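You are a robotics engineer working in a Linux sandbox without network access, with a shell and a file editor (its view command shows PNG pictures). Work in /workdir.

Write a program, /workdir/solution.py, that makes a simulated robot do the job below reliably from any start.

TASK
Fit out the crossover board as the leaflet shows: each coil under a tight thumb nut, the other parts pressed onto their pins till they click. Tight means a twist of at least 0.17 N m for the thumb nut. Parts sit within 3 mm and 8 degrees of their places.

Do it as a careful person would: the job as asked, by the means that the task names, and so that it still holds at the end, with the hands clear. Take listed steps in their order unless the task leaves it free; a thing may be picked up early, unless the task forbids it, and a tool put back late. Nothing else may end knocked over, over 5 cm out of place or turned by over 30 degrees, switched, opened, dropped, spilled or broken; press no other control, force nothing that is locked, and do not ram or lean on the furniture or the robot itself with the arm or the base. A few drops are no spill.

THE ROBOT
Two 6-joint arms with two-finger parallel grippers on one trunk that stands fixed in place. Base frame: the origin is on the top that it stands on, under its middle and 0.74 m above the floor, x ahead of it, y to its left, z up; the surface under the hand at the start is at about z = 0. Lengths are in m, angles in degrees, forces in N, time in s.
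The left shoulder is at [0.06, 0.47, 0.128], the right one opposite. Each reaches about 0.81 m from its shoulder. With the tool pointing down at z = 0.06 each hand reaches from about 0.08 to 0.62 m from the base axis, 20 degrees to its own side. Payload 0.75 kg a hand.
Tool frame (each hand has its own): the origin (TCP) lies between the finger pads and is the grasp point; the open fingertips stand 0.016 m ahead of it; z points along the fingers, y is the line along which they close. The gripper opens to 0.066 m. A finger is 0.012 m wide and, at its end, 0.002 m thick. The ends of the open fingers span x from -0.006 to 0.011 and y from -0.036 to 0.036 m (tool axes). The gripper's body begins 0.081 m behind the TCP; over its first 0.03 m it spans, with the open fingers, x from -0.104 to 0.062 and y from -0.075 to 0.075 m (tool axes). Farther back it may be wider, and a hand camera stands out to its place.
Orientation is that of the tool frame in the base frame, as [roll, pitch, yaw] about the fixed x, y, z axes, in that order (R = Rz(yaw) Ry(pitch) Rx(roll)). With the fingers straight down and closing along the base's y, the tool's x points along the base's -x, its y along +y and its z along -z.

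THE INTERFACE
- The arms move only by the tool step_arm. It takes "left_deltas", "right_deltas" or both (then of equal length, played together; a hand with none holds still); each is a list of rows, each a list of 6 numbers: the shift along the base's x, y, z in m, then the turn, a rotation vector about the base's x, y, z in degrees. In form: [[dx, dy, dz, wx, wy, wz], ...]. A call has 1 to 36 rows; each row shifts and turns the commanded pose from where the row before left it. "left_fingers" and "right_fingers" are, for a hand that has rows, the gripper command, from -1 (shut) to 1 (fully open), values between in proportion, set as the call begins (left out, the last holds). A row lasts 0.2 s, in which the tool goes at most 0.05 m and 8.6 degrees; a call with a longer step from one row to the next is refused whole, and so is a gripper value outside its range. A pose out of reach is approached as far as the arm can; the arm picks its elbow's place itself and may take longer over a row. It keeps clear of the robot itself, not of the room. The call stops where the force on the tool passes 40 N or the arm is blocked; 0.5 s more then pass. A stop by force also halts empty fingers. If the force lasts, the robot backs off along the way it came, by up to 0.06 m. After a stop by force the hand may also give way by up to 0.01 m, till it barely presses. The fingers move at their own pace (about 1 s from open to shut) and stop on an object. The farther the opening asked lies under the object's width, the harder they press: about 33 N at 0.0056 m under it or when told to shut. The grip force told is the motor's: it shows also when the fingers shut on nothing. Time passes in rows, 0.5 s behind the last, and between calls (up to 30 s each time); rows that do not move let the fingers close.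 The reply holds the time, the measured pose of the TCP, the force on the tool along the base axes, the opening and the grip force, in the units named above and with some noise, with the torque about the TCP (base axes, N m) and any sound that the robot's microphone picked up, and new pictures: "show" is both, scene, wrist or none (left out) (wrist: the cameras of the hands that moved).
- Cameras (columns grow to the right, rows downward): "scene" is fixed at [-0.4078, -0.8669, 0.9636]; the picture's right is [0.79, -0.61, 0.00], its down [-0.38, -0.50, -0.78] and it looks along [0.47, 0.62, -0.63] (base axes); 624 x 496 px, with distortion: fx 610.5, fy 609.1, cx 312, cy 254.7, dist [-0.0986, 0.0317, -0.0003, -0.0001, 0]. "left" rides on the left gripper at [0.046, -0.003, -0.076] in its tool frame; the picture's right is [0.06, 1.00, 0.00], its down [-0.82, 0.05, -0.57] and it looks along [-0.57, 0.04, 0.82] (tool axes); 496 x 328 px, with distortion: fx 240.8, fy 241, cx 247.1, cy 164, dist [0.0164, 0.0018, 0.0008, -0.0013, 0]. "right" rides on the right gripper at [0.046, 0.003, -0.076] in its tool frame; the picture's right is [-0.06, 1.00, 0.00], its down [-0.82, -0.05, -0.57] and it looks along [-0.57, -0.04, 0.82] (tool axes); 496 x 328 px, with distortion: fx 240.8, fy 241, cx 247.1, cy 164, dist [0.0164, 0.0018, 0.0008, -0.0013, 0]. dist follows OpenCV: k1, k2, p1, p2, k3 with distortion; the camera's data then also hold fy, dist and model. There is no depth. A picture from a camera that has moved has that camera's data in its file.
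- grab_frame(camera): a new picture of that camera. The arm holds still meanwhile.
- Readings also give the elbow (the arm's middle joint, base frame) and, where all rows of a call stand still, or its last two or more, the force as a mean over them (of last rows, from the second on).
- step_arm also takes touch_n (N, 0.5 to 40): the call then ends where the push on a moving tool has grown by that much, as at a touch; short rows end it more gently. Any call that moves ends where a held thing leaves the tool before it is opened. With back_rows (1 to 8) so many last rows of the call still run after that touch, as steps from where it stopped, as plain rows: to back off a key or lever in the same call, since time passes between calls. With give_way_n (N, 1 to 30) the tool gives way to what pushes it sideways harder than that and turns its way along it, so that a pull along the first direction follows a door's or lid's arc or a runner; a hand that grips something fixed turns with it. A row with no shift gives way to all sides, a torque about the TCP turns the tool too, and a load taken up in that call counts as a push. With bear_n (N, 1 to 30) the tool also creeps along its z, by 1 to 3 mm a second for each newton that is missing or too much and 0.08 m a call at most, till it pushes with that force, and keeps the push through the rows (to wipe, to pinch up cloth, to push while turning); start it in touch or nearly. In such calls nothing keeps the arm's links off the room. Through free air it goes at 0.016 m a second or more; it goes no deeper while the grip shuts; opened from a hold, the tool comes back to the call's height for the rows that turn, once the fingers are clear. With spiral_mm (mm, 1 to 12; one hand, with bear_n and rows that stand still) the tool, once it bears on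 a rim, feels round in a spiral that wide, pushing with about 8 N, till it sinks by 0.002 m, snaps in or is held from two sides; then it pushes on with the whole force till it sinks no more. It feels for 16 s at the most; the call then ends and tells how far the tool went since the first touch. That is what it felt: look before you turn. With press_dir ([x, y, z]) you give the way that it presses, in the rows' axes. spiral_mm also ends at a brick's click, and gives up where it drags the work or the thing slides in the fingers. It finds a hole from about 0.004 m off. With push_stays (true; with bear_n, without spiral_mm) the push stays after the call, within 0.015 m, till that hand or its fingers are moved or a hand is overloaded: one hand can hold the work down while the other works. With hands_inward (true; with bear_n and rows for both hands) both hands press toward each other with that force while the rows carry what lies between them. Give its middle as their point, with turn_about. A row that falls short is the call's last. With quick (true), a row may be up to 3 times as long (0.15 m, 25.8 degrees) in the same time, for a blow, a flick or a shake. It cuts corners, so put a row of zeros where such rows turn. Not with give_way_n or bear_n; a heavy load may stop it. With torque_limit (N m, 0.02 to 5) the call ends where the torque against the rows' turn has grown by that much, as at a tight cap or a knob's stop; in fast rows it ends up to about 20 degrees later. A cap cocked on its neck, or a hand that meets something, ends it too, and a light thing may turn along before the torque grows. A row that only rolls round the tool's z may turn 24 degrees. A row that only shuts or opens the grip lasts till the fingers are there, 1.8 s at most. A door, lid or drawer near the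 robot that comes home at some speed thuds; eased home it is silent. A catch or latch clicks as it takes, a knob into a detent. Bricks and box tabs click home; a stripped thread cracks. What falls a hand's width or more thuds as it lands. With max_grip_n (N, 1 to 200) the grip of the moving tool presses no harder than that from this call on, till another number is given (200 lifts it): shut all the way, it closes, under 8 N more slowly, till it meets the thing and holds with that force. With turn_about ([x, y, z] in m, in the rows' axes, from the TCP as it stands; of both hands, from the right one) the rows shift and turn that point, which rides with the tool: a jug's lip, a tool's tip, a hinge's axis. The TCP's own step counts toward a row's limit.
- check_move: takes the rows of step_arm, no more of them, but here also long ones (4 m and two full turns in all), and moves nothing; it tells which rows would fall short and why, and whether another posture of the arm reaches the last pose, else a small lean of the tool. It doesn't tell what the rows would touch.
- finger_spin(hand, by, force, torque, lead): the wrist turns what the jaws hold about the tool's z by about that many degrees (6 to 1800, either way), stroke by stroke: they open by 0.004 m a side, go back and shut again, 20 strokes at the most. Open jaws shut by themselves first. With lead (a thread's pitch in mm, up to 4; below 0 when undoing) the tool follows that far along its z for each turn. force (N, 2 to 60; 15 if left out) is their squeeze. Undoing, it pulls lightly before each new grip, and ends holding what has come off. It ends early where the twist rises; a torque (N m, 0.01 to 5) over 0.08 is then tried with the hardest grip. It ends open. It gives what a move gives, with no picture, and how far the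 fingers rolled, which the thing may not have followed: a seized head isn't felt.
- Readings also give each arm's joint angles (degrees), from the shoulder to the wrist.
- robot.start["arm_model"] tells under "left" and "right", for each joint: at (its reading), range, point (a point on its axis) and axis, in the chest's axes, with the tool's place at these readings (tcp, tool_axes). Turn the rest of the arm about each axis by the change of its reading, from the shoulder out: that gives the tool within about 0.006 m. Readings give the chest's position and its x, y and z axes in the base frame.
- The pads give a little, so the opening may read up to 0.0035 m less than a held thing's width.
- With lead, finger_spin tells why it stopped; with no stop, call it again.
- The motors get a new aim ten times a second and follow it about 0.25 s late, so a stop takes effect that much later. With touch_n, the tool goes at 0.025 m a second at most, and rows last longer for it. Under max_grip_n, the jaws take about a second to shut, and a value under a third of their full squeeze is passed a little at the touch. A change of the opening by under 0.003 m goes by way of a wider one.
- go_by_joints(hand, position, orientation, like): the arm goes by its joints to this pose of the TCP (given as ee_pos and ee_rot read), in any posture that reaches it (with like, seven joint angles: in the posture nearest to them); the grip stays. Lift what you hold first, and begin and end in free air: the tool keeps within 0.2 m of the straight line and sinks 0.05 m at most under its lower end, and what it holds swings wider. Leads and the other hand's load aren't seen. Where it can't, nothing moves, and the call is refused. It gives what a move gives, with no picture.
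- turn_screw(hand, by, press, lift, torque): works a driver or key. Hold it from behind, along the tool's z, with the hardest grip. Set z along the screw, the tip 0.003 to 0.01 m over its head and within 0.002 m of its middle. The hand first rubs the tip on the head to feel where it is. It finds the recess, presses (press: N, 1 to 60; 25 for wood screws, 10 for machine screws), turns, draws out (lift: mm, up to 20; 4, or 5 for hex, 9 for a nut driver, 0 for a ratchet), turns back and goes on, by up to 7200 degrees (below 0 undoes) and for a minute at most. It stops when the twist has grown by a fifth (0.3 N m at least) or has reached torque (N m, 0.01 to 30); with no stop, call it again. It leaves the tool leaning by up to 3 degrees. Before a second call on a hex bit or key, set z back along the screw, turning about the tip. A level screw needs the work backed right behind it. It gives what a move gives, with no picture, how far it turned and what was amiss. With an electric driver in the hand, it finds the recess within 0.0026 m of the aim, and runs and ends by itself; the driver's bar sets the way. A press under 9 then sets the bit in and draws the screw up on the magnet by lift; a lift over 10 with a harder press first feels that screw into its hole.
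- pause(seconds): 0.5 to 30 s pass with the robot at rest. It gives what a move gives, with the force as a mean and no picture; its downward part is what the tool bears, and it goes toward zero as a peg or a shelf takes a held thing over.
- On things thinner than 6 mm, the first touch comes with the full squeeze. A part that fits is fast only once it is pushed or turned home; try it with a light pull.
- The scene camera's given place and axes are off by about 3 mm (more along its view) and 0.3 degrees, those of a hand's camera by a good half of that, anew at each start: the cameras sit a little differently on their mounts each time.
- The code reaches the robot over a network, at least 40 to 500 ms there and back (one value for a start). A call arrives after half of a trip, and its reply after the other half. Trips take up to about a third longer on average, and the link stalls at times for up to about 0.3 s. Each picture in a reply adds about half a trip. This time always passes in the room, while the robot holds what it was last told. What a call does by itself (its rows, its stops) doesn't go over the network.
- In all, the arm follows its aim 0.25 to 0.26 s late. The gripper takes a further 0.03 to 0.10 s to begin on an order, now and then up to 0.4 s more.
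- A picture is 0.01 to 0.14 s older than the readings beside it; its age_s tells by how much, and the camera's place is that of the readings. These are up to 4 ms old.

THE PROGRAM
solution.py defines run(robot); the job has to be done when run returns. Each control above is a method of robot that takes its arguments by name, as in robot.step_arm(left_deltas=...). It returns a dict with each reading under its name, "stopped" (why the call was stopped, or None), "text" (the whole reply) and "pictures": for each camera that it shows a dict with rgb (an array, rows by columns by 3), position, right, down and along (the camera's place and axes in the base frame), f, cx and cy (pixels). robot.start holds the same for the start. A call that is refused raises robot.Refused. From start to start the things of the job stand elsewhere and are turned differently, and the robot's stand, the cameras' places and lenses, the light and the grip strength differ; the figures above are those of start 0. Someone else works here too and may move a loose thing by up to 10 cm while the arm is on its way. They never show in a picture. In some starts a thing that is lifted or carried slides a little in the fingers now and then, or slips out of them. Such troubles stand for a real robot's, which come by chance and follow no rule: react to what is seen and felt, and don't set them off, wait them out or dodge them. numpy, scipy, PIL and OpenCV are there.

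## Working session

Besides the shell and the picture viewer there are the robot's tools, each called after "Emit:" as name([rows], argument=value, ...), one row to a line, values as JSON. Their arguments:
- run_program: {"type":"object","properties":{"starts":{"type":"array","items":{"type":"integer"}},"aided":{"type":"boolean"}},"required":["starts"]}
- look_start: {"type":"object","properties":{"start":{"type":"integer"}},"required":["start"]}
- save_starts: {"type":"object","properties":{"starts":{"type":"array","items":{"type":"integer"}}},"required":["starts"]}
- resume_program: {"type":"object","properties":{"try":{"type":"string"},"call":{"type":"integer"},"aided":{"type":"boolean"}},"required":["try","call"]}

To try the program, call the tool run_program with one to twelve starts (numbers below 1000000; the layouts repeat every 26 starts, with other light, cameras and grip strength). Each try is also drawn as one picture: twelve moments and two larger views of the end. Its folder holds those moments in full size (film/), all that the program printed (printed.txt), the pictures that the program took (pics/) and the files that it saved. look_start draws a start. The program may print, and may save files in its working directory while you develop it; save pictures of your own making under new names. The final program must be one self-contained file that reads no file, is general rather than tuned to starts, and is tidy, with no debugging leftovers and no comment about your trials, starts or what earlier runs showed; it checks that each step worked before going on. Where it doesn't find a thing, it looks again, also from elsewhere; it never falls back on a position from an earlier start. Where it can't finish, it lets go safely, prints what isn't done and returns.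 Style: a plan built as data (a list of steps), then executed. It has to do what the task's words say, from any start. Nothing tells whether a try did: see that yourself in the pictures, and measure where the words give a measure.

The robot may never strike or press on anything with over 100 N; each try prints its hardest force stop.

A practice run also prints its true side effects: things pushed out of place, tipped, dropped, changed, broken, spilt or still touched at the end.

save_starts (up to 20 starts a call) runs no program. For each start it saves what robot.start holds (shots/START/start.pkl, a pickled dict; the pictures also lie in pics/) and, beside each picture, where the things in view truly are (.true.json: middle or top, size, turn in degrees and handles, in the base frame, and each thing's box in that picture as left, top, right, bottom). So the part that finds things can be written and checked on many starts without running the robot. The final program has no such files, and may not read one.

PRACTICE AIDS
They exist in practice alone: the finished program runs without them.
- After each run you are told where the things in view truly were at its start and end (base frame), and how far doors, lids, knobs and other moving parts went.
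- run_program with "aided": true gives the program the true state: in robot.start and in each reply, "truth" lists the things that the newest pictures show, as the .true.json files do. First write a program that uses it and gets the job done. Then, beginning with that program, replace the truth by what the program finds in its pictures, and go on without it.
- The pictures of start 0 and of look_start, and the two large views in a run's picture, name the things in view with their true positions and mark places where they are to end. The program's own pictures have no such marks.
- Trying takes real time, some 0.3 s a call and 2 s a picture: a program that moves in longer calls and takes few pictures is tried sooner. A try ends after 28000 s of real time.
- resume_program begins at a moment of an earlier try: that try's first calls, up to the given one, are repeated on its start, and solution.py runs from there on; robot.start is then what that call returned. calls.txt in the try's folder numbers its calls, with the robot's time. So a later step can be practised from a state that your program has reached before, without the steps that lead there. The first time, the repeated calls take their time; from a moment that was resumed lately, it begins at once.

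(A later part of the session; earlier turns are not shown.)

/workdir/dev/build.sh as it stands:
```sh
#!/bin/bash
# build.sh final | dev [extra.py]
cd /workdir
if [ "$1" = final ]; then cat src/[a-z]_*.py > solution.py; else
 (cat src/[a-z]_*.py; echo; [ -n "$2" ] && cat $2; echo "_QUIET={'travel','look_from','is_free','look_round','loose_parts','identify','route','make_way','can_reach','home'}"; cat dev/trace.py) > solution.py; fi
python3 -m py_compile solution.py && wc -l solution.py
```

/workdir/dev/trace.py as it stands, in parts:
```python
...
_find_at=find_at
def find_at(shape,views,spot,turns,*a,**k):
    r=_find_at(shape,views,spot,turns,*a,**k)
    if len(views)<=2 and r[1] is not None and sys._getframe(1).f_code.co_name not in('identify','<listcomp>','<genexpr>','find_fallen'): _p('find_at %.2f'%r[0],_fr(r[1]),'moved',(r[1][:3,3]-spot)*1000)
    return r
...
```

```bash
cd /workdir; sed -i 's/def find_at(shape,views,spot,turns,\*a,\*\*k):/def find_at(shape,views,spot,*a,**k):/; s/r=_find_at(shape,views,spot,turns,\*a,\*\*k)/r=_find_at(shape,views,spot,*a,**k)/' dev/trace.py; dev/build.sh dev; cat src/h_job.py
```

```text
1675 solution.py


# ---------------------------------------------------------------- the job

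@dataclass
class Step:
    action: str
    name: str
    place: str = None

    def __str__(self):
        return f"{self.action.replace('_', ' ')} the {self.name}" + f" at {self.place}" * bool(self.place)


PLAN = [Step("measure", "board"),
        Step("look_over", "table"),
        Step("slide_on", "large coil", "L1"),
        Step("slide_on", "medium coil", "L2"),
        Step("slide_on", "small coil", "L3"),
        Step("slide_on", "thumb nut", "L1"), Step("tighten", "thumb nut", "L1"),
        Step("slide_on", "thumb nut", "L2"), Step("tighten", "thumb nut", "L2"),
        Step("slide_on", "thumb nut", "L3"), Step("tighten", "thumb nut", "L3"),
        Step("press_on", "cement resistor", "R1"),
        Step("press_on", "cement resistor", "R2"),
        Step("press_on", "black capacitor", "C2"),
        Step("press_on", "blue capacitor", "C1"),
        Step("press_on", "red capacitor", "C4"),
        Step("press_on", "yellow capacitor", "C3"),
        Step("press_on", "tweeter fuse", "F1"),
        Step("press_on", "terminal strip", "IN"),
        Step("press_on", "terminal strip", "OUT"),
        Step("withdraw", "hands")]

# The left hand's views, mirrored for the right: of the board (x and y from its middle, z, heading,
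# lean), and of the table (distance from the shoulder, azimuth, lean).
BOARD_VIEWS = [(0.0, 0.06, 0.14, 0, -10), (-0.02, 0.12, 0.13, -70, 0), (0.01, 0.0, 0.11, -90, 0), (-0.03, 0.05, 0.11, 50, 0)]
TABLE_VIEWS = ([(0.42, azimuth, -12) for azimuth in (-70, -50, -30, -10, 8)]
               + [(0.22, azimuth, -18) for azimuth in (5, -18, -40, -62, -84, -105)])
FREE_STUD = 14 * MM     # what a coil leaves of its stud
THREAD = 6 * MM         # how far above the coil a nut meets the thread
STROKE = 155 * DEG      # the last joint's swing to either side
NUDGES = [(0, 0, 0)] * 2 + [(radius * np.cos(angle), radius * np.sin(angle), 0) for radius, angle in zip(
    np.repeat((1.5 * MM, 2.7 * MM), 7), np.arange(14) * 154 * DEG)]
TIGHT, FIRM = 0.35, 0.24    # twists in N m as read, with the wrist's friction
TRIES = 8


class Job:
    def __init__(self, robot):
        self.robot = robot
        self.arms = [Arm(robot, side) for side in ("left", "right")]
        self.bench = Bench(self.arms)
        self.planner = Planner(self.arms, self.bench)
        self.surveys = self.circuits = 0

    # Getting about.

    @staticmethod
    def home(arm):
        return pointing_down((0.28, 0.85 * arm.shoulder[1], 0.16), 0)

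    def make_way(self, arm):
        for other in self.arms:
            if other is not arm and norm((other.tool() - self.home(other))[:3, 3]) > 0.04:
                other.follow(self.route(other, self.home(other)))

    def route(self, arm, goal):
        """A path to the goal over everything, with a bend if something tall is in between."""
        hang = 0 if arm.load is None else arm.load.kind.shape.heights(arm.held)[1]
        height = CRUISE + max(0, hang - 0.028)
        start, end = (arm.within_reach(raised(tool, max(0, height - tool[2, 3]))) for tool in (arm.tool(), goal))
        hub = np.array([0.27, 0.4 * arm.shoulder[1], max(start[2, 3], end[2, 3])])
        stops = [moved(tool, hub - tool[:3, 3], (0, 0, arm.angles(pointing_down(hub, 0))[0] - arm.angles(tool)[0]))
                 for tool in (start, end)]
        paths = [[tool for a, b in zip(way, way[1:]) for tool in arm.between(a, b)]
                 for way in ([start, end], [start, stops[0], end], [start, stops[1], end], [start, *stops, end])]
        path = max(paths, key=lambda tools: min(
            [0.03] + [self.bench.clearance(tool, arm.opening(), arm.load) for tool in tools[:-1]]))
        return [start, *path, goal]

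    def travel(self, arm, goal, **options):
        self.make_way(arm)
        arm.follow(self.route(arm, goal), **options)

    def can_reach(self, arm, goal):
        """Whether the arm gets to the goal, with a margin toward its own shoulder."""
        self.make_way(arm)
        return arm.can_follow(self.route(arm, moved(goal, -4 * MM * unit(arm.wrist(goal) * (1, 1, 0)))))

    def is_free(self, arm, tool):
        return arm.slack(tool) > 0 and self.bench.clearance(tool, FULL_OPENING) > 0.01 and self.can_reach(arm, tool)

    def look_from(self, arm, tool):
        self.travel(arm, arm.within_reach(tool), opening=FULL_OPENING)
        return arm.look()

    def look_round(self, point, height, lean, distance):
        """Pictures of a point from up to four sides, which differ from one time to the next."""
        views, turns = [], np.array([-120, -40, 40, 120]) + (0, 25, -25)[self.circuits % 3]
        self.circuits += 1
        for arm in sorted(self.arms, key=lambda arm: norm(point - arm.shoulder)):
            for heading in np.arctan2(*(point - arm.shoulder)[1::-1]) + turns * DEG if len(views) < 2 else ():
                tool = arm.within_reach(pointing_down((*point[:2], height), heading, lean) @ pose((distance, 0, 0)))
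                if norm((tool[:3, 3] - point)[:2]) < distance + 0.08 and self.is_free(arm, tool):
                    views.append(self.look_from(arm, tool))
        return views

    # Finding things.

    def survey(self):
        """Looks over the whole table, each time from other places, for the leaflet and the missing parts."""
        views, offset = [], (0, -9, 7)[self.surveys % 3]
        for arm, (radius, azimuth, lean) in product(self.arms[::-1], TABLE_VIEWS):
            heading = np.sign(arm.shoulder[1]) * (azimuth + offset) * DEG
            position = arm.shoulder * (1, 1, 0) + (radius * np.cos(heading), radius * np.sin(heading), 0.22)
            views.append(self.look_from(arm, pointing_down(position, heading, lean * DEG)))
        if self.bench.leaflet is None:
            leaflet = find_leaflet(views, level_grid(TABLE_MIDDLE, TABLE_REACH, 4 * MM))
            if leaflet is not None:
                self.bench.set_leaflet(leaflet)
        self.identify(views, TABLE_MIDDLE, TABLE_REACH)
        self.surveys += 1

    def identify(self, views, middle, reach):
        """Finds the missing parts that the views show within a reach of a point."""
        wanted = [step.name for step in PLAN if step.action in ("slide_on", "press_on")]
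        for part in self.bench.parts:
            wanted.remove(part.name)
            for view in views:
                pixels = view.project(transform(part.frame, part.kind.shape.points))
                if view.sees(pixels).any():
                    view.mask(pixels)
        spots = spots_of_things(views, *self.bench.grid(middle, reach, 4 * MM))
        spots = [spot for spot in spots if all(norm((spot - part.middle)[:2]) > 0.015 for part in self.bench.parts)]
        self.bench.identify(views, spots, wanted, strays=self.surveys > 0)

    def lose(self, part, point):
        """Forgets where the part was, and looks for it round a point."""
        self.bench.parts.remove(part)
        views = self.look_round(point, 0.17, -15 * DEG, 0.07)
        if views:
            self.identify(views, point, 0.16)

    def examine(self, part):
        """Sees from close by how a part lies that may have fallen over."""
        spot = np.r_[part.middle[:2], self.bench.level(part.middle)]
        part.frame, part.is_sure = find_fallen(part.kind, self.look_round(spot, CRUISE, 5 * DEG, 0.04), spot), True
        if part.frame is None:
            self.bench.parts.remove(part)

    def loose_parts(self, name):
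        """The loose parts of this name. One that has strayed comes first: it may lie in the way."""
        for searches in range(3):
            if searches:
                self.survey()
            for part in [part for part in self.bench.parts if not part.is_sure]:
                self.examine(part)
            loose = [part for part in self.bench.parts if part.name == name and part.place is None]
            if loose:
                return [part for part in loose if part.has_strayed] or loose
        raise Defeat("it was not found")

    def inspect(self, arm, part, tool):
        """Measures the part's pose from above a tool pose, in doubt also from aside. Returns how far off it was."""
        yaws = (0, -12, 12) if part.kind.period or tumbles(part.frame) else (0,)
        stances = [moved(part.frame, -part.frame[:3, 3], yaw * DEG * UP) for yaw in yaws]
        find = partial(find_at, part.kind.shape, spot=part.frame[:3, 3], stances=stances)
        above, aside = (arm.within_reach(pointing_down(
            tool[:3, 3] + (part.kind.size[2] + 0.035) * UP, heading_of(tool) + turn, np.clip(lean_of(tool), -30 * DEG, lean)))
            for turn, lean in ((0, 15 * DEG), (np.sign(arm.angles(tool)[5]) * 70 * DEG, 0)))
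        views = [self.look_from(arm, above)]
        finds = [find(views)]
        if finds[0][0] < 0.96 and self.is_free(arm, aside):
            views.append(self.look_from(arm, aside))
            finds = [find(views), finds[0], find(views[1:])]
        for score, frame in finds:
            if score > 0.6:
                shift, part.frame = norm((frame - part.frame)[:3, 3]), frame
                return shift
        self.lose(part, part.middle)
        raise Setback("it was not where it had been")

    # Handling.

    def fetch(self, name, place):
        """Ends with such a part in a hand that can put it on the place. Returns the arm and the part's goal."""
        for _ in range(TRIES):
            can_take = cache(lambda grasp, part: self.can_reach(grasp.arm, grasp.tool(part.frame)))
            parts = self.loose_parts(name)
            moves = (move for move in self.planner.moves(parts, place) if can_take(move.grasp, move.part))
            move = next((move for move in islice(moves, 30)
                         if move.is_last or self.can_reach(move.grasp.arm, move.grasp.tool(move.goal))), None)
            if move is None:
                parts[0].is_sure = False
                raise Setback("there is no room to grip it")
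            part, grasp = move.part, move.grasp
            shift = self.inspect(grasp.arm, part, grasp.tool(part.frame))
            if shift > 0.012 or np.isinf(self.planner.cost(grasp, part, part.frame)):
                continue
            self.grip(grasp, part)
            if move.is_last:
                return grasp.arm, move.goal
            self.set_down(grasp.arm, move.goal)
        raise Setback("it could not be brought to its place")

    def grip(self, grasp, part):
        arm, tool = grasp.arm, grasp.tool(part.frame)
        above = raised(tool, part.kind.shape.heights(part.frame)[1] + 8 * MM - transform(tool, (0, 0, TIP))[2])
        if norm(difference(tool, arm.tool())[3:]) > 15 * DEG:
            self.travel(arm, raised(above, 0.015))
        arm.follow([above], pace=0.01, opening=grasp.opening)
        arm.settle(above, within=1.5 * MM)
        if arm.lower(tool) < 5 * MM:
            arm.settle(tool, tries=3)
            arm.step([STILL], opening=0)
        if abs(arm.opening() + 1.2 * MM - grasp.width) > 2.5 * MM:
            arm.step([STILL], opening=grasp.opening)
            self.planner.failed.append(tool)
            part.is_sure = False
            raise Setback("the fingers did not get hold of it")
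        arm.load, arm.held = part, inv(arm.tool()) @ part.frame
        arm.held[1, 3] = 0
        arm.follow([raised(arm.tool(), 0.03)], pace=0.008)

    def hover(self, arm, goal, height):
        """Brings the held part high over its goal. Returns the tool's pose that puts it there."""
        self.travel(arm, raised(goal @ inv(arm.held), height + 24 * MM))
        view = arm.look()
        arm.load.frame = view.tool @ arm.held
        camera, agreeing, _ = fit_print(view, self.bench.board, np.array([3 * MM] * 3 + [0.6 * DEG] * 3),
                                        lambda points: self.bench.hides(points, view.camera[:3, 3]))
        return (view.camera @ inv(camera) if agreeing > 60 else np.eye(4)) @ goal @ inv(arm.held)

    def feel_in(self, arm, entered, nudges):
        """Lowers the held part till its pins or its stud are 6 mm in it, anew with each nudge if it meets their tips."""
        for nudge in nudges:
            tool = moved(entered, nudge)
            arm.follow([raised(tool, 10 * MM)], pace=0.006)
            arm.settle(raised(tool, 10 * MM), tries=2)
            clicks = arm.clicks
            if arm.lower(tool, 1 * MM) < 3.3 * MM or arm.clicks > clicks:
                return True
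            arm.push([raised(arm.tool(), 5 * MM)], 0.005)
        return False

    def release(self, arm):
        """Opens the fingers a little and takes them straight up."""
        tool, arm.load = arm.tool(), None
        arm.push([tool], 0.005, opening=min(arm.opening() + 11 * MM, FULL_OPENING))
        arm.follow([raised(tool, 0.02), arm.within_reach(raised(tool, max(0.04, CRUISE - tool[2, 3])))], pace=0.015)

    def set_down(self, arm, goal):
        part = arm.load
        part.is_sure = not tumbles(part.frame)
        tool = self.hover(arm, goal, 0)
        arm.follow([raised(tool, 8 * MM)], pace=0.006)
        arm.lower(tool, 2 * MM)
        part.frame = moved(goal, (arm.tool() @ arm.held - goal)[:3, 3] * (1, 1, 0))
        self.release(arm)

    def leave_on(self, arm, goal, place):
        """Lets go of the part on its place, and sees that it stays there."""
        part, tool = arm.load, goal @ inv(arm.held)
        part.frame = goal
        self.release(arm)
        if self.inspect(arm, part, tool) > 6 * MM:
            part.is_sure, part.has_strayed = False, True
            raise Setback("it did not stay on its place")
        part.frame, part.place = goal, place

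    # The steps.

    def measure(self, _):
        """Finds the board and calibrates both arms on its print."""
        for arm in self.arms:
            arm.follow(self.route(arm, self.home(arm)))
        scene = View(self.robot.grab_frame(camera="scene")["pictures"]["scene"])
        board = search_board(scene, standing(0.3, 0, BOARD_TOP, -90 * DEG), 0.2, np.arange(-30, 31, 3) * DEG, 3 * MM)
        sightings = []
        for arm in self.arms:
            side = np.sign(arm.shoulder[1])
            views = [self.look_from(arm, pointing_down((board[0, 3] + x, board[1, 3] + side * y, z),
                                                       side * heading * DEG, lean * DEG))
                     for x, y, z, heading, lean in BOARD_VIEWS]
            arm.mount = find_mount(views, arm.told_mount)
            for view in views:
                arm.place_view(view)
            seen = [(arm, view, sight_board(view, board)) for view in views]
            seen = [sighting for sighting in seen if sighting[2] is not None]
            if len(seen) < 2:
                raise Setback("its print was not found")
            sightings += seen
        self.bench.set_board(calibrate(self.arms, sightings, board))

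    def look_over(self, _):
        self.survey()

    def slide_on(self, step):
        top = raised(self.bench.place(step.place), STUDS[step.place] * MM)
        depth = FREE_STUD - THREAD if step.name == "thumb nut" else STUDS[step.place] * MM
        arm, goal = self.fetch(step.name, raised(top, -depth))
        tool = self.hover(arm, goal, depth - 6 * MM)
        if not self.feel_in(arm, raised(tool, depth - 6 * MM), NUDGES) or arm.lower(tool, 2 * MM) > depth / 2:
            raise Setback("it did not go onto its stud")
        self.leave_on(arm, goal, step.place)

    def tighten(self, step):
        nut = next(part for part in self.bench.parts if (part.name, part.place) == (step.name, step.place))
        nut.frame = raised(self.bench.place(step.place), STUDS[step.place] * MM - FREE_STUD)
        centre = nut.frame[:3, 3] + (nut.kind.grips[0] + TIP) * UP
        arm = max(self.arms, key=lambda arm: arm.slack(pointing_down(centre, 0)))
        tool = pointing_down(centre, arm.angles(pointing_down(centre, 0))[0] + STROKE)
        gap = nut.kind.size[0] + 11 * MM
        self.travel(arm, raised(tool, 0.025), opening=gap)
        arm.settle(raised(tool, 0.025), within=1.5 * MM)
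        if arm.lower(tool) > 5 * MM:
            raise Setback("the fingers met something on their way down")
        try:
            for _ in range(12):
                arm.settle(tool, within=1.2 * MM, tries=2)
                arm.step([STILL], opening=0)
                if abs(arm.opening() + 1.2 * MM - nut.kind.size[0]) > 3 * MM:
                    raise Setback("the fingers did not get hold of it")
                arm.lower(arm.tool(), 2 * MM)
                if arm.roll(STROKE, 9 * DEG, torque_limit=0.12)["stopped"] and self.pull_tight(arm):
                    return
                arm.push([pointing_down(centre, heading_of(arm.tool()))], 0.005, opening=gap)
                arm.roll(-STROKE, 20 * DEG)
            raise Setback("it did not get tight")
        finally:
            self.release(arm)

    def pull_tight(self, arm):
        """Turns on in small steps. Tells whether the twist got high, or stayed as high as the fingers hold."""
        arm.push([arm.tool()], 0.005)
        twists = [0]
        for angle in np.arange(arm.angles(arm.aim)[5] + 5 * DEG, STROKE + 12 * DEG, 5 * DEG)[:14]:
            twists.append(arm.roll(angle, 3 * DEG)[arm.side + "_wrist_torque"][2])
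            if twists[-1] > TIGHT and twists[-2] > FIRM:
                return True
        return len(twists) > 10 and sorted(twists)[-3] > FIRM

    def press_on(self, step):
        """A square foot doesn't show how its holes lie, so that part is also tried a quarter turn on."""
        arm, goal = self.fetch(step.name, self.bench.place(step.place))
        part, clicks, tries = arm.load, arm.clicks, [(goal, NUDGES)]
        if part.kind.period == np.pi / 2:
            grasp = Grasp(arm, arm.held, arm.opening())
            other = min((moved(goal, turn=yaw * DEG * UP) for yaw in (-90, 90)),
                        key=lambda frame: self.planner.cost(grasp, part, frame))
            tries = [(goal, NUDGES[:2]), (other, NUDGES[:9]), (goal, NUDGES[2:]), (other, NUDGES[9:])]
        for goal, nudges in tries:
            if self.feel_in(arm, self.hover(arm, goal, 0), nudges):
                for force in (8, 12, 16, 22):
                    if arm.clicks == clicks:
                        arm.bear(force)
                break
        if arm.clicks == clicks:
            raise Setback("it did not click")
        self.leave_on(arm, goal, step.place)

    def withdraw(self, _):
        for arm in self.arms:
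            self.travel(arm, self.home(arm), opening=FULL_OPENING)

    # Setbacks.

    def recover(self):
        """Takes the hands up, puts down what they still hold, and looks for what they have lost."""
        for arm in self.arms:
            part, tool, way_back = arm.load, arm.tool(), arm.came_from - arm.tool()[:3, 3]
            if arm.opening() < 5 * MM:
                arm.load = None
            arm.follow([arm.within_reach(raised(tool, max(0, CRUISE - tool[2, 3])))], pace=0.01)
            if arm.load is not None:
                grasp = Grasp(arm, arm.held, arm.opening())
                spots = sorted(self.planner.free_spots(part), key=lambda spot: norm(spot - tool[:3, 3]))
                moves = cheapest_first(move for spot in spots[:6] for move in self.planner.put_downs(part, grasp, spot))
                if not moves:
                    raise Defeat("there is no room to put it down")
                self.set_down(arm, moves[0].goal)
                part.is_sure = False
            elif part is not None:
                self.lose(part, tool[:3, 3] + unit(way_back) * min(norm(way_back), 0.07))

    def attempt(self, step):
        """Does the step, with new tries after setbacks. Tells whether it got done."""
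        for tries in range(TRIES):
            try:
                if tries:
                    self.recover()
                getattr(self, step.action)(step)
                return True
            except (Setback, self.robot.Refused) as setback:
                print(f"To {step}: {setback}")
                if isinstance(setback, Defeat):
                    break
        return False

    def give_up(self):
        """Puts down what the hands hold and takes them away, as far as that can be done."""
        for action in (self.recover, lambda: self.withdraw(None)):
            with suppress(Setback, self.robot.Refused):
                action()


def run(robot):
    job = Job(robot)
    for index, step in enumerate(PLAN):
        if not job.attempt(step):
            job.give_up()
            print("Not done:", "; ".join(map(str, PLAN[index:])))
            return
    print("The board is fitted out.")
```

```bash
cd /workdir; cat src/a_base.py src/b_board.py
```

```text
"""Fits out the crossover board: coils, thumb nuts, then the plug-in parts, in the leaflet's order.

Each arm first calibrates itself on the board's white print. Parts are found by fitting their
shapes to the edges in the hand cameras' pictures, and are seated by feel. One that falls is looked
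for, stood up again and brought back. Poses are 4 x 4 matrices in the base frame, lengths are in m and angles in radians.
"""
from contextlib import suppress
from dataclasses import dataclass
from functools import cache, cached_property, partial
from itertools import islice, product

import cv2
import numpy as np
from scipy.optimize import least_squares
from scipy.spatial.transform import Rotation

MM = 0.001
DEG = np.pi / 180
UP = np.array([0.0, 0.0, 1.0])
inv = np.linalg.inv
norm = np.linalg.norm


# ---------------------------------------------------------------- geometry

def pose(position=(0, 0, 0), turn=(0, 0, 0)):
    """The pose with this position and rotation vector."""
    matrix = np.eye(4)
    matrix[:3, :3] = cv2.Rodrigues(np.asarray(turn, float))[0]
    matrix[:3, 3] = position
    return matrix


def standing(x, y, z, yaw):
    return pose((x, y, z), (0, 0, yaw))


def moved(frame, shift=(0, 0, 0), turn=(0, 0, 0)):
    """The frame shifted, and turned about its own origin, in the outer axes."""
    result = pose(turn=turn) @ frame
    result[:3, 3] = frame[:3, 3] + shift
    return result


def raised(frame, height):
    return moved(frame, height * UP)


def difference(goal, frame):
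    """The shift and the turn that take the frame to the goal, as six numbers."""
    turn = Rotation.from_matrix(goal[:3, :3] @ frame[:3, :3].T).as_rotvec()
    return np.r_[goal[:3, 3] - frame[:3, 3], turn]


def transform(frame, points):
    return np.asarray(points) @ frame[:3, :3].T + frame[:3, 3]


def yaw_of(frame):
    return np.arctan2(frame[1, 0], frame[0, 0])


def wrapped(angle, period=2 * np.pi):
    return (angle + period / 2) % period - period / 2


def unit(vectors):
    return vectors / np.maximum(norm(vectors, axis=-1, keepdims=True), 1e-12)


def pointing_down(position, heading, lean=0.0):
    """A tool pose with the fingers down and the camera looking toward the heading.

    A positive lean swings the fingertips toward the heading.
    """
    return pose(position, (0, 0, heading)) @ pose(turn=(0, np.pi - lean, 0))


def heading_of(tool):
    return np.arctan2(-tool[0, 1], tool[1, 1])


def lean_of(tool):
    return np.arctan2(-tool[2, 0], -tool[2, 2])


def levelled(frame):
    """The frame, tilted by the least that makes one of its axes vertical."""
    axis = frame[:3, abs(frame[2, :3]).argmax()]
    normal = np.cross(axis * np.sign(axis[2]), UP)
    return moved(frame, turn=unit(normal) * np.arcsin(norm(normal)))


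def tumbles(frame):
    """The quarter turns from upright: 0, 1 on its side, or 2 upside down."""
    return round(np.arccos(np.clip(frame[2, 2], -1, 1)) / (90 * DEG))


def fit_pose(residuals, start, spread, scale, rounds=3):
    """Robust Gauss-Newton on a small parameter vector whose prior is zero, with this spread.

    Returns the parameters and their covariance.
    """
    values = np.array(start, float)
    for _ in range(rounds):
        errors = residuals(values)
        slopes = np.stack([(residuals(values + step) - errors) / 1e-5 for step in np.eye(len(values)) * 1e-5], 1)
        weights = 1 / (1 + (errors / scale) ** 2)
        information = slopes.T @ (slopes * weights[:, None]) + np.diag(1 / spread ** 2)
        values -= np.linalg.solve(information, slopes.T @ (weights * errors) + values / spread ** 2)
    return values, inv(information)


# ---------------------------------------------------------------- pictures

# One finger in the tool frame (mm), its y counted from the pad: three straight edges, and two
# convex pieces that cover its outline.
FINGER_EDGES = np.array([[(8.78, 0.29, 17.88), (15.84, 18.84, -20.0)],
                         [(8.78, 0.29, 17.88), (-0.98, -0.18, 16.65)],
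                         [(-0.98, -0.18, 16.65), (-17.99, 4.57, -30.0)]]) * MM
FINGER_PIECES = [np.array(piece) * MM for piece in (
    [(8.8, 0.3, 17.9), (-1, -0.2, 16.6), (-33, 8.6, -71), (21.2, 33, -49), (21, 3.8, -39), (-20, 30, -71)],
    [(28.3, 3.5, -46), (28.3, 24, -45.5), (27, 34, -50), (-33, 8.6, -71), (-30, 45, -71), (28, 45, -71),
     (21, 4, -60)])]


def on_finger(points, side, opening):
    return (points + (0, opening / 2, 0)) * (1, side, 1)


class View:
    """A picture with its lens and the best known pose of its camera."""

    def __init__(self, picture):
        self.rgb = np.asarray(picture["rgb"], np.float32)
        self.smooth = cv2.GaussianBlur(self.rgb, (0, 0), 0.7)
        self.lens = np.array([[picture["f"], 0, picture["cx"]], [0, picture["fy"], picture["cy"]], [0, 0, 1.0]])
        self.distortion = np.array(picture["dist"], float)
        axes = np.array([picture["right"], picture["down"], picture["along"]]).T
        self.told = pose(picture["position"], Rotation.from_matrix(axes).as_rotvec())
        self.camera = self.told
        self.free = np.ones(self.rgb.shape[:2], np.uint8)
        self.tool = None
        self.opening = None

    @cached_property
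    def slopes(self):
        """The slopes of the three colours' logarithms to the right, then downward."""
        logarithm = np.log(self.smooth + 25)
        slopes = [cv2.Sobel(logarithm, cv2.CV_32F, *order, scale=1 / 8) for order in ((1, 0), (0, 1))]
        return np.concatenate(slopes, 2) * self.free[..., None]

    @cached_property
    def tints(self):
        """Each pixel's redness, blueness and brightness against the table's, as logarithms."""
        red, green, blue = np.moveaxis(np.log(self.smooth + 10), 2, 0)
        tints = np.dstack([red - green, blue - green, (red + green + blue) / 3])
        table = tints[(self.free > 0) & (blue > np.maximum(red + 0.03, green)) & (green > 4.2)]
        return tints - (np.median(table, 0) if len(table) > 500 else np.float32((-0.15, 0.12, 4.9)))

    def project(self, points, camera=None):
        """Pixels of the points; those outside the lens's field land far outside the picture."""
        camera = self.camera if camera is None else camera
        local = (np.asarray(points) - camera[:3, 3]) @ camera[:3, :3]
        depth = np.maximum(local[..., 2], 1e-3)
        x, y = local[..., 0] / depth, local[..., 1] / depth
        k1, k2, p1, p2, k3 = self.distortion
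        r = np.minimum(x * x + y * y, 2.0)
        gain = 1 + r * (k1 + r * (k2 + r * k3))
        u = x * gain + 2 * p1 * np.clip(x * y, -1, 1) + p2 * (r + 2 * np.minimum(x * x, 2))
        v = y * gain + 2 * p2 * np.clip(x * y, -1, 1) + p1 * (r + 2 * np.minimum(y * y, 2))
        return np.stack([u, v], -1) * self.lens.diagonal()[:2] + self.lens[:2, 2]

    def on_plane(self, pixels, height):
        """Where the rays through these pixels meet the level plane at this height."""
        flat = cv2.undistortPoints(np.reshape(pixels, (-1, 1, 2)).astype(float), self.lens, self.distortion)[:, 0]
        rays = np.c_[flat, np.ones(len(flat))] @ self.camera[:3, :3].T
        return self.camera[:3, 3] + rays * ((height - self.camera[2, 3]) / np.minimum(rays[:, 2:], -1e-3))

    def sample(self, image, pixels):
        """The image's values at the pixels, zero outside it."""
        flat = np.clip(np.reshape(pixels, (-1, 2)), -9, 9999).astype(np.float32)
        padded = np.zeros((-(-max(len(flat), 1) // 512) * 512, 2), np.float32)
        padded[:len(flat)] = flat
        values = cv2.remap(image, padded.reshape(-1, 512, 2), None, cv2.INTER_LINEAR)
        return values.reshape(len(padded), -1)[:len(flat)].reshape(np.shape(pixels)[:-1] + image.shape[2:])

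    def sees(self, pixels):
        return self.sample(self.free, pixels) > 0

    def normals(self, points, tangents, camera=None):
        """Pixels of points on an edge, and the edge's unit normals in the picture."""
        pixels = self.project(points, camera)
        along = unit(self.project(points + 1e-4 * tangents, camera) - pixels)
        return pixels, np.stack([along[..., 1], -along[..., 0]], -1)

    def mask(self, pixels):
        """Leaves out what lies within the pixels' hull."""
        hull = cv2.convexHull(np.round(pixels).astype(np.int32))
        cv2.fillConvexPoly(self.free, hull, 0)
        cv2.polylines(self.free, [hull], True, 0, 6)

    def mask_fingers(self, mount):
        self.free[:] = 0
        self.free[3:-3, 3:-3] = 1
        for side, piece in product((-1, 1), FINGER_PIECES):
            self.mask(self.project(on_finger(piece, side, self.opening), mount))


def peaks(strength, offsets):
    """For each row of strengths: the offset of its highest peak, the peak's index, and whether it is one."""
    rows = np.arange(len(strength))
    best = np.clip(strength.argmax(1), 1, len(offsets) - 2)
    before, at, after = strength[rows, best - 1], strength[rows, best], strength[rows, best + 1]
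    fraction = 0.5 * (before - after) / np.minimum(before - 2 * at + after, -1e-6)
    return offsets[best] + np.clip(fraction, -1, 1) * (offsets[1] - offsets[0]), best, (at >= before) & (at >= after)


def find_mount(views, told_mount):
    """The camera's true pose on the gripper, from the open fingers' edges in several pictures."""
    view = views[0]
    grey = np.mean([v.smooth.mean(2) for v in views], 0).astype(np.float32)
    points, tangents = [], []
    for side, ((start, end), count, low, high, outward) in product((-1, 1), zip(
            FINGER_EDGES, (14, 5, 16), (0.08, 0.25, 0.08), (0.7, 0.75, 0.9), (1, -1, -1))):
        points.append(on_finger(start + np.linspace(low, high, count)[:, None] * (end - start), side, view.opening))
        tangents.append(np.tile(unit(end - start) * (1, side, 1) * outward * side, (count, 1)))
    points, tangents = np.vstack(points), np.vstack(tangents)
    change = np.zeros(6)
    for reach in (22, 14, 8, 4, 2):
        pixels, normals = view.normals(points, tangents, moved(told_mount, change[:3], change[3:]))
        offsets = np.arange(-reach, reach + 0.1, 0.25)
        line = pixels[:, None] + offsets[:, None] * normals[:, None]
        outside, inside = (view.sample(grey, line + d * normals[:, None]) for d in (0.75, -0.75))
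        offset, _, good = peaks((outside - inside) * (inside > 0), offsets)
        found = pixels + offset[:, None] * normals
        change, _ = fit_pose(
            lambda c: ((view.project(points, moved(told_mount, c[:3], c[3:])) - found) * normals).sum(1)[good],
            change, np.array([5 * MM] * 3 + [0.3 * DEG] * 3), reach / 5)
    return moved(told_mount, change[:3], change[3:])


# ---------------------------------------------------------------- the board

BOARD_SIZE = np.array([0.300, 0.170])
BOARD_TOP = 0.022
# The white outlines, in mm from the board's middle: x, y and a radius or a length and a width.
PRINT = {"L1": (-108, 42, 28.1), "L2": (-32, 42, 22.05), "L3": (32, 42, 17.05),
         "R1": (80, 42, 25.2, 16.15), "R2": (124, 42, 25.2, 16.15),
         "C1": (-115, -20, 31.25, 31.15), "C2": (-62, -20, 25.15, 25.15), "C3": (-5, -20, 37.1, 21.15),
         "C4": (52, -20, 29.15, 17.15), "F1": (110, -20, 23.2, 16.15),
         "IN": (-75, -66, 41.15, 19.3), "OUT": (75, -66, 41.15, 19.3)}


def print_lines(step=2.0):
    """Points along the white outlines and their tangents, in the board's frame."""
    points, tangents = [], []
    for x, y, *size in PRINT.values():
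        if len(size) == 1:
            angles = np.arange(0, 2 * np.pi, step / size[0])
            points.append((x, y) + size[0] * np.c_[np.cos(angles), np.sin(angles)])
            tangents.append(np.c_[-np.sin(angles), np.cos(angles)])
            continue
        for across in np.array([(1, 0), (0, 1), (-1, 0), (0, -1)]):
            along = across[::-1]
            half = abs(along @ size) / 2 - 2
            run = np.linspace(-half, half, int(2 * half / step) + 1)
            points.append((x, y) + across * size / 2 + run[:, None] * along)
            tangents.append(np.tile(along, (len(run), 1)))
    return np.pad(np.vstack(points) * MM, ((0, 0), (0, 1))), np.pad(np.vstack(tangents), ((0, 0), (0, 1)))


PRINT_POINTS, PRINT_TANGENTS = print_lines()


def search_board(view, guess, reach, yaws, cell):
    """The board's pose within a reach and some yaws of the guess, by its green face and its white print."""
    red, green, blue = np.moveaxis(view.smooth, 2, 0)
    is_green = np.clip(((green - np.maximum(red, blue)) / (green + 10) - 0.08) * 12, -1, 1) * view.free
    lines = np.minimum(cv2.morphologyEx(view.smooth.min(2), cv2.MORPH_TOPHAT, np.ones((7, 7), np.uint8)), 40) / 40
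    lines = (lines - cv2.GaussianBlur(lines, (0, 0), 4)) * view.free
    margin, steps = round(0.016 / cell), round(reach / cell)
    half = np.round(BOARD_SIZE / 2 / cell).astype(int) + margin
    face = -np.ones(2 * half[::-1] + 1, np.float32)
    face[margin:-margin, margin:-margin] = 1
    drawn = np.zeros_like(face)
    spots = np.round(PRINT_POINTS[:, :2] / cell).astype(int) + half
    drawn[spots[:, 1], spots[:, 0]] = 1
    drawn = cv2.GaussianBlur(drawn, (0, 0), 1.0)
    xs, ys = (np.arange(-n - steps, n + steps + 1) * cell for n in half)
    grid = np.stack([*np.meshgrid(xs, ys), np.zeros((len(ys), len(xs)))], -1)
    best = (-np.inf, None)
    for yaw in yaws:
        frame = guess @ standing(0, 0, 0, yaw)
        pixels = view.project(transform(frame, grid))
        score = (cv2.matchTemplate(view.sample(is_green, pixels), face / face.size, cv2.TM_CCORR)
                 + cv2.matchTemplate(view.sample(lines, pixels), drawn / drawn.sum(), cv2.TM_CCORR))
        _, top, _, (column, row) = cv2.minMaxLoc(score)
        if top > best[0]:
            best = (top, frame @ pose(((column - steps) * cell, (row - steps) * cell, 0)))
    return best[1]


def fit_print(view, board, spread, hidden=None, reaches=(5, 4, 3, 2, 1.5)):
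    """The camera's pose that lays the board's print on the picture's white lines.

    Returns that pose, how many points of the print agree with it, and its covariance.
    """
    points = transform(board, PRINT_POINTS)
    tangents = PRINT_TANGENTS @ board[:3, :3].T
    shown = view.sees(view.project(points)) if hidden is None else view.sees(view.project(points)) & ~hidden(points)
    points, tangents = points[shown], tangents[shown]
    white = np.ascontiguousarray(view.smooth.min(2))
    change, agreeing, covariance = np.zeros(6), 0, np.diag(spread ** 2)
    for reach in reaches if len(points) else ():
        pixels, normals = view.normals(points, tangents, moved(view.camera, change[:3], change[3:]))
        offsets = np.arange(-reach, reach + 0.1, 0.5)
        line = pixels[:, None] + offsets[:, None] * normals[:, None]
        left, middle, right = (view.sample(white, line + d * normals[:, None]) for d in (-3, 0, 3))
        offset, best, good = peaks((2 * middle - left - right) * (np.minimum(left, right) > 0), offsets)
        good &= (middle - np.maximum(left, right))[np.arange(len(best)), best] > 15
        found = pixels + offset[:, None] * normals

        def errors(c):
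            return ((view.project(points, moved(view.camera, c[:3], c[3:])) - found) * normals).sum(1)[good]

        change, covariance = fit_pose(errors, change, spread, reach / 4)
        agreeing = int((abs(errors(change)) < 0.5).sum())
    return moved(view.camera, change[:3], change[3:]), agreeing, covariance


def sight_board(view, guess):
    """The camera's pose in the board's frame, though its given tilt be some degrees off, or None."""
    given = view.camera
    for pitch, roll in sorted(product((0, -3, 3, -6, 6), (0, -4, 4)), key=norm):
        view.camera = given @ pose(turn=(pitch * DEG, roll * DEG, 0))
        board = search_board(view, guess, 0.06, np.arange(-12, 12.1, 1.5) * DEG, 2 * MM)
        camera, agreeing, _ = fit_print(view, board, np.array([0.02] * 3 + [0.1] * 3), reaches=(7, 6, 5, 4, 3, 2, 1.5))
        if agreeing > max(120, 0.65 * view.sees(view.project(transform(board, PRINT_POINTS), camera)).sum()):
            return inv(board) @ camera
    return None
```

```bash
cd /workdir; cat src/c_arm.py src/d_shape.py
```

```text
# ---------------------------------------------------------------- the arms

FULL_OPENING = 0.066
STILL = [0.0] * 6
TOOL_AXES = np.array([[0, 0, 1, 0], [0, 1, 0, 0], [-1, 0, 0, 0], [0, 0, 0, 1.0]])


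class Setback(Exception):
    """Something went otherwise than planned; the step can be tried again."""


class Defeat(Setback):
    """A setback after which another try is of no use."""


class Arm:
    """One arm: its kinematics, the errors of its readings, and its motions between true poses.

    Its angles are the waist's azimuth, the dips of the upper arm and of the forearm against it,
    and the wrist's roll, pitch and roll.
    """

    def __init__(self, robot, side):
        self.robot, self.side, self.reply = robot, side, robot.start
        model = robot.start["arm_model"][side]
        points = np.array(model["point"])
        self.shoulder = points[1] + robot.start["chest position"]
        self.upper, self.fore = norm(points[3] - points[1]), norm(points[5] - points[3])
        self.hand = norm(model["tcp"] - points[5])
        self.ranges = np.array(model["range"])[[0, 1, 3, 4, 5, 6]] * DEG
        self.ranges[4, 0] = 12 * DEG    # the wrist stays bent, clear of its singular pose
        self.zeros = np.array([0, *(np.array(model["at"])[[1, 3]] * DEG - self.angles(self.reading())[1:3]), 0, 0, 0])
        self.offsets = np.zeros(6)
        self.told_mount = self.mount = inv(self.reading()) @ View(robot.start["pictures"][side]).told
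        self.aim = self.reading()
        self.came_from = self.aim[:3, 3]
        self.load = None
        self.held = None
        self.clicks = 0

    # Kinematics.

    def forward(self, angles):
        frame = pose(self.shoulder, (0, 0, angles[0])) @ pose(turn=(0, angles[1], 0))
        frame = frame @ pose((self.upper, 0, 0), (0, angles[2], 0)) @ pose((self.fore, 0, 0), (angles[3], 0, 0))
        return frame @ pose(turn=(0, angles[4], 0)) @ pose((self.hand, 0, 0), (angles[5], 0, 0)) @ TOOL_AXES

    def wrist(self, tool):
        return tool[:3, 3] - self.hand * tool[:3, 2] - self.shoulder

    def angles(self, tool):
        x, y, z = self.wrist(tool)
        span = min(norm((x, y, z)), self.upper + self.fore - 1e-6)
        bend = np.arccos((span ** 2 - self.upper ** 2 - self.fore ** 2) / (2 * self.upper * self.fore))
        dip = -np.arctan2(z, np.hypot(x, y)) - np.arcsin(self.fore * np.sin(bend) / span)
        azimuth = np.arctan2(y, x)
        rest = (pose(turn=(0, 0, azimuth)) @ pose(turn=(0, dip + bend, 0))).T @ tool @ TOOL_AXES.T
        return np.array([azimuth, dip, bend, np.arctan2(rest[1, 0], -rest[2, 0]),
                         np.arccos(np.clip(rest[0, 0], -1, 1)), np.arctan2(rest[0, 1], rest[0, 2])])

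    def slack(self, tool):
        """How far the pose is within reach, in m; a degree to a joint's end counts as a mm."""
        angles = self.angles(tool) - self.offsets + self.zeros
        joints = min((angles - self.ranges[:, 0]).min(), (self.ranges[:, 1] - angles).min()) / DEG - 3
        return min(joints * MM, self.upper + self.fore - 3 * MM - norm(self.wrist(tool)))

    def within_reach(self, tool):
        """The pose, drawn toward the shoulder as far as needed."""
        wrist = self.wrist(tool)
        radius = np.sqrt((self.upper + self.fore - 0.012) ** 2 - wrist[2] ** 2)
        return moved(tool, -max(0, norm(wrist[:2]) - radius) * unit(wrist * (1, 1, 0)))

    def between(self, start, end):
        """Poses on the straight line from one pose to another, with the wrist's joints turning evenly."""
        first, last = self.angles(start), self.angles(end)
        count = int(max(norm(end[:3, 3] - start[:3, 3]) / 0.038, abs(last - first).max() / (7 * DEG))) + 1
        path = []
        for share in np.arange(1, count + 1) / count:
            tool = self.forward(first + share * (last - first))
            tool[:3, 3] = start[:3, 3] + share * (end[:3, 3] - start[:3, 3])
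            path.append(self.within_reach(tool))
        return path

    def reading(self):
        turn = Rotation.from_euler("xyz", self.reply[self.side + "_ee_rot"], degrees=True).as_rotvec()
        return pose(self.reply[self.side + "_ee_pos"], turn)

    def corrected(self, reading):
        return self.forward(self.angles(reading) + self.offsets)

    def tool(self):
        """The tool's true pose."""
        return self.corrected(self.reading())

    def opening(self):
        return self.reply[self.side + "_grip_width"]

    # Friction: a joint stands still till its aim leads it by the half width of a band.

    def band(self, angles):
        """The middle and the half width of each joint's band; both grow with the arm's leverage."""
        reach = self.upper * np.cos(angles[1]) + self.fore * np.cos(angles[1] + angles[2])
        return (np.array([0, 0.22 - 2.72 * reach, -0.5, 0, 0.1, 0]) * DEG,
                np.array([0.15, 1.7 * reach - 0.03, 0.39, 0.14, 0.13, 0.12]) * DEG)

    def rows_through(self, path, pace):
        """Rows through true poses. Each joint is led by its band as it moves, and not at all in the end."""
        tools = [self.tool()]
        for tool in path:
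            change = difference(tool, tools[-1])
            count = int(max(norm(change[:3]) / pace, norm(change[3:]) / (7 * DEG))) + 1
            tools += [moved(tools[-1], *np.split(change * k / count, 2)) for k in range(1, count + 1)]
        angles = np.unwrap([self.angles(tool) for tool in tools], axis=0) - self.offsets
        last, goals = angles[0], [*angles[1:-1], *(angles[-1] - np.outer((0.4, 0.1, 0, 0), angles[-1] - angles[-2]))]
        lead, aims = np.zeros(6), [self.aim]
        for goal in goals:
            moves = abs(goal - last) > 0.06 * DEG
            lead, last = np.where(moves, np.sign(goal - last), lead), np.where(moves, goal, last)
            middle, half = self.band(goal)
            aims.append(self.forward(goal + middle + lead * half))
        aims.append(self.forward(goal + middle))
        rows = []
        for change in map(difference, aims[1:], aims):
            count = int(max(norm(change[:3]) / 0.049, norm(change[3:]) / (8.5 * DEG))) + 1
            rows += [change / count] * count
        return rows

    # Calls.

    def deltas(self, rows):
        return {self.side + "_deltas": [[*map(float, row[:3]), *map(float, np.degrees(row[3:]))] for row in rows]}

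    def step(self, rows, opening=None, **options):
        """Plays rows of shifts and turns; with an opening, the fingers go there."""
        if opening is not None:
            options[self.side + "_fingers"] = float(np.clip(2 * opening / FULL_OPENING - 1, -1, 1))
        self.reply = self.robot.step_arm(**self.deltas(rows), **options)
        self.clicks += "snap" in self.reply["text"]
        for row in rows:
            self.aim = moved(self.aim, row[:3], row[3:])
        if self.reply["stopped"] or "bear_n" in options:
            self.aim = self.reading()
        return self.reply

    def push(self, path, pace, **options):
        """Moves through true poses, though something may hold the tool back."""
        rows, self.came_from = self.rows_through(path, pace), self.tool()[:3, 3]
        for first in range(0, len(rows), 36):
            if self.step(rows[first:first + 36], **options)["stopped"]:
                raise Setback(self.reply["stopped"])

    def follow(self, path, pace=0.04, **options):
        """Moves through true poses in free air, where the joints show how the aim really lies."""
        self.push(path, pace, **options)
        angles = self.angles(self.reading())
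        centred = self.forward(angles + self.band(angles)[0])
        self.aim = moved(self.aim, *np.split(difference(centred, self.aim) / 2, 2))

    def settle(self, goal, within=1.0 * MM, tries=4):
        """Works off what is left between the tool and a goal close by."""
        for _ in range(tries):
            error = difference(goal, self.tool())
            if norm(error[:2]) < within and abs(error[2]) < 2 * within and norm(error[3:]) < 1 * DEG:
                return
            self.follow([goal], pace=0.01)

    def lower(self, tool, beyond=0.0):
        """Goes down to a pose, or a little beyond. Returns how far above the pose the tool has stayed."""
        self.push([raised(tool, -beyond)], 0.005)
        return self.tool()[2, 3] - tool[2, 3]

    def bear(self, force):
        self.step([STILL] * 6, bear_n=force, press_dir=[0, 0, -1])

    def roll(self, angle, pace, **options):
        """Turns the last joint alone to the angle."""
        turn = angle - self.angles(self.aim)[5]
        count = int(abs(turn) / pace) + 1
        return self.step([np.r_[0, 0, 0, self.aim[:3, 2] * turn / count]] * count, **options)

    def can_follow(self, path):
        """Asks the robot whether the arm keeps clear of its own body on the path."""
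        aims = [self.aim] + [self.forward(self.angles(tool) - self.offsets) for tool in path[::-4][::-1]]
        return "fall short" not in self.robot.check_move(**self.deltas(map(difference, aims[1:], aims)))["text"]

    def look(self):
        """A picture from the hand, with the camera's pose as well as it is known."""
        view = View(self.robot.grab_frame(camera=self.side)["pictures"][self.side])
        view.opening = self.opening()
        self.place_view(view)
        return view

    def place_view(self, view):
        view.tool = self.corrected(view.told @ inv(self.told_mount))
        view.camera = view.tool @ self.mount
        view.mask_fingers(self.mount)


def calibrate(arms, sightings, board):
    """Fits the arms' joint offsets and the board's pose to the cameras' poses as seen from the board."""
    spread = np.array([0.7, 0.7, 0.7, 3, 2, 5] * len(arms)) * DEG
    read = [arm.angles(view.told @ inv(arm.told_mount)) for arm, view, _ in sightings]

    def errors(values):
        frame = standing(*values[:2], BOARD_TOP, values[2])
        offsets = dict(zip(arms, values[3:].reshape(-1, 6)))
        misses = [difference(frame @ seen, arm.forward(angles + offsets[arm]) @ arm.mount)
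                  for (arm, _, seen), angles in zip(sightings, read)]
        return np.r_[np.ravel(np.array(misses) / ([0.6 * MM] * 3 + [0.15 * DEG] * 3)), values[3:] / spread]

    start = np.r_[board[:2, 3], yaw_of(board), np.ravel([arm.offsets for arm in arms])]
    fit = least_squares(errors, start, loss="soft_l1", f_scale=2.0, x_scale=0.01)
    for arm, offsets in zip(arms, fit.x[3:].reshape(-1, 6)):
        arm.offsets = offsets
    return standing(*fit.x[:2], BOARD_TOP, fit.x[2])


# ---------------------------------------------------------------- shapes

class Prism:
    """An upright convex solid, given in mm: a box (length, width) or a cylinder (diameter)."""

    def __init__(self, size, low, high, colour=None):
        self.round, self.colour = len(size) == 1, colour
        self.low, self.high = low * MM, high * MM
        angles = np.arange(32) * np.pi / 16
        corners = np.c_[np.cos(angles), np.sin(angles)] if self.round else np.array([(1, 1), (-1, 1), (-1, -1), (1, -1)])
        self.corners = np.pad(corners * size * MM / 2, ((0, 0), (0, 1)))
        self.sides = np.roll(self.corners, -1, 0) - self.corners
        self.normals = np.vstack([unit(np.cross(self.sides, UP)), UP, -UP])
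        self.limits = np.r_[(self.normals[:-2] * self.corners).sum(1), self.high, -self.low]

    def distance(self, points):
        """How far the points lie outside it, at the least. Heights are surer, so a gap above counts threefold."""
        gaps = points @ self.normals.T - self.limits
        return np.maximum(gaps.max(-1), 3 * gaps[..., -2])

    def hides(self, points, eye):
        start, end = points @ self.normals.T - self.limits + 0.1 * MM, self.normals @ eye - self.limits
        crossing = start / np.where(abs(start - end) < 1e-9, 1e-9, start - end)
        enters = np.where(start > 0, np.where(end > 0, 1, crossing), 0).max(1)
        return enters < np.where((start <= 0) & (end > 0), crossing, 1).min(1)

    def edges(self, step):
        """Rows of a point on an edge, its tangent and the normals of the two faces that meet there."""
        rows = []
        for index, (corner, side, normal) in enumerate(zip(self.corners, self.sides, self.normals)):
            for (height, cap), share in product(((self.high, UP), (self.low, -UP)), shares(norm(side), step)):
                rows.append((corner + share * side + height * UP, unit(side), normal, cap))
            for share in shares(self.high - self.low, step):
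                height = self.low + share * (self.high - self.low)
                rows.append((corner + height * UP, UP, normal, self.normals[:-2][index - 1]))
        return np.array(rows)

    def patches(self):
        """Rows of a point on a face, clear of its edges, and the face's normal times the area that it stands for."""
        middles = (self.corners + self.sides / 2)[::3 if self.round else 1]
        spots = np.vstack([middles] + [middles + share * self.sides for share in (-0.3, 0.3) if not self.round])
        cap = np.cross(self.corners, self.sides).sum(0) / 4 / len(spots) + 0 * spots
        rows = [(spots * share + height * UP, side * cap)
                for share in (0.5, 0.72) for height, side in ((self.high, 1), (self.low, -1))]
        if self.high - self.low > 4 * MM:
            wall = np.cross(self.sides, UP) * (self.high - self.low) * len(self.sides) / len(spots) / 3
            wall = np.resize(wall[::3 if self.round else 1], spots.shape)
            rows += [(spots + (self.low + share * (self.high - self.low)) * UP, wall) for share in (0.17, 0.45, 0.85)]
        return np.vstack([np.stack(row, 1) for row in rows])


def shares(length, step):
    count = max(1, round(length / step))
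    return (np.arange(count) + 0.5) / count


class Shape:
    """Prisms on a common upright axis, whose origin is the middle of the underside."""

    def __init__(self, *prisms, step=2.5 * MM):
        self.prisms = prisms
        edges, patches = [p.edges(step) for p in prisms], [p.patches() for p in prisms]
        self.edges, self.patches = np.vstack(edges), np.vstack(patches)
        self.is_smooth = np.concatenate([p.round & (e[:, 1, 2] > 0.5) for p, e in zip(prisms, edges)])
        self.colours = np.concatenate([[p.colour] * len(rows) for p, rows in zip(prisms, patches)])
        self.points = self.edges[:, 0]
        self.middle = self.points[:, 2].max() / 2 * UP

    def distance(self, points):
        return np.min([prism.distance(points) for prism in self.prisms], 0)

    def hides(self, points, eye):
        return np.any([prism.hides(points, eye) for prism in self.prisms], 0)

    def heights(self, frame):
        """The heights of its lowest and its highest point."""
        heights = transform(frame, self.points)[:, 2]
        return heights.min(), heights.max()

    def resting(self, turned):
        """The pose with this orientation in which it touches the plane z = 0, its middle over the origin."""
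        x, y, _ = transform(turned, self.middle)
        return moved(turned, (-x, -y, -self.heights(turned)[0]))

    def outline(self, frame, view):
        """The edge points that the view shows, their tangents, and which of them are on a silhouette."""
        eye = transform(inv(frame), view.camera[:3, 3])
        facing = np.einsum("nfk,nk->nf", self.edges[:, 2:], eye - self.edges[:, 0]) > 0
        rim = facing[:, 0] != facing[:, 1]
        shown = np.flatnonzero(rim | (facing[:, 0] & ~self.is_smooth))
        shown = shown[~self.hides(self.edges[shown, 0], eye)]
        return self.edges[shown, 0], self.edges[shown, 1], rim[shown]

    def faces(self, frame, view):
        """The points on its faces that the view shows, their colours and their weights: the well lit count most."""
        points, areas = self.patches[:, 0], self.patches[:, 1] / MM ** 2
        eye = transform(inv(frame), view.camera[:3, 3])
        facing = (unit(areas) * unit(eye - points)).sum(1)
        shown = np.flatnonzero((facing > 0.35) & self.colours.astype(bool))
        shown = shown[~self.hides(points[shown], eye)]
        weights = facing * (0.3 * norm(areas, axis=1) + np.maximum(areas @ frame[2, :3], 0))
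        return points[shown], self.colours[shown], weights[shown]


@dataclass
class Kind:
    """A kind of part, with its length, width and height where it is gripped."""
    shape: Shape
    size: np.ndarray
    grips: tuple        # heights of the fingertips over its underside, the best first
    waist: float        # where on its axis it is gripped when it has fallen over
    period: float       # the turn after which it looks the same, or 0 if it is round
    rests: tuple        # the turns about x and y, in degrees, in which it can rest
    marks: np.ndarray = None    # rows of a point, a tangent and a normal, on a line that only its lower end has
    is_box: bool = False

    def squared(self, frame):
        """The frame or, for a round part, the one of the same look whose y is level."""
        return frame if self.period else frame @ pose(turn=(0, 0, np.arctan2(frame[2, 1], frame[2, 0])))

    def stances(self, tilt):
        """Its poses on a level face with this tilt."""
        period = 2 * np.pi if max(tilt) % 180 and not self.is_box else self.period
        return [self.shape.resting(standing(0, 0, 0, yaw) @ pose(turn=np.array([*tilt, 0]) * DEG))
                for yaw in np.arange(0, period or 0.1, 15 * DEG)]


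def block(length, width, height, colour):
    size = (length - 0.6, width - 0.5)
    seam = Prism(size, 7, 7).edges(2 * MM)
    return Kind(Shape(Prism(size, 0, height - 1.3, colour)), np.array([length, width, height]) * MM,
                (8 * MM, max(height - 12, 9) * MM), height / 2 * MM, np.pi,
                ((0, 0), (90, 0), (0, 90)), seam[seam[:, 3, 2] > 0, :3], True)


def can(foot, diameter, height, colour):
    shape = Shape(Prism((foot, foot), 0, 6.5, "black"), Prism((diameter - 0.3,), 6.5, height - 1.7, colour),
                  Prism((diameter - 5.6,), height - 0.3, height - 0.1, "metal"))
    return Kind(shape, np.array([diameter, diameter, height]) * MM, (11 * MM, (height - 15) * MM), (height / 2 + 3) * MM,
                np.pi / 2, ((0, 0), (0, 92), (0, 180)))


def coil(diameter, height):
    shape = Shape(Prism((diameter,), 0, 2, "black"), Prism((diameter - 2,), 2, height - 2, "copper"),
                  Prism((diameter,), height - 2, height, "black"), Prism((7.5,), height, height + 0.2))
    return Kind(shape, np.array([diameter, diameter, height]) * MM, (max(height - 16, 4) * MM,), height / 2 * MM,
                0, ((0, 0), (0, 90)))


def nut():
    collar = Prism((14,), 0, 4.5, "brass")
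    shape = Shape(collar, Prism((24.7,), 4.5, 11.2, "brass"), Prism((6.8,), 11.6, 11.8))
    rim = collar.edges(2 * MM)
    return Kind(shape, np.array([25, 25, 13]) * MM, (3 * MM,), 8.5 * MM,
                0, ((0, 0), (0, 90)), rim[rim[:, 3, 2] < 0][:, [0, 1, 3]])


KINDS = {"large coil": coil(52, 28), "medium coil": coil(40, 22), "small coil": coil(30, 16), "thumb nut": nut(),
         "cement resistor": block(22, 13, 34, "white"), "black capacitor": can(22, 20, 36, "black"),
         "blue capacitor": can(28, 26, 48, "blue"), "red capacitor": block(26, 14, 23, "red"),
         "yellow capacitor": block(34, 18, 28, "yellow"), "tweeter fuse": block(20, 13, 24, "orange"),
         "terminal strip": block(38, 16, 20, "grey")}
```

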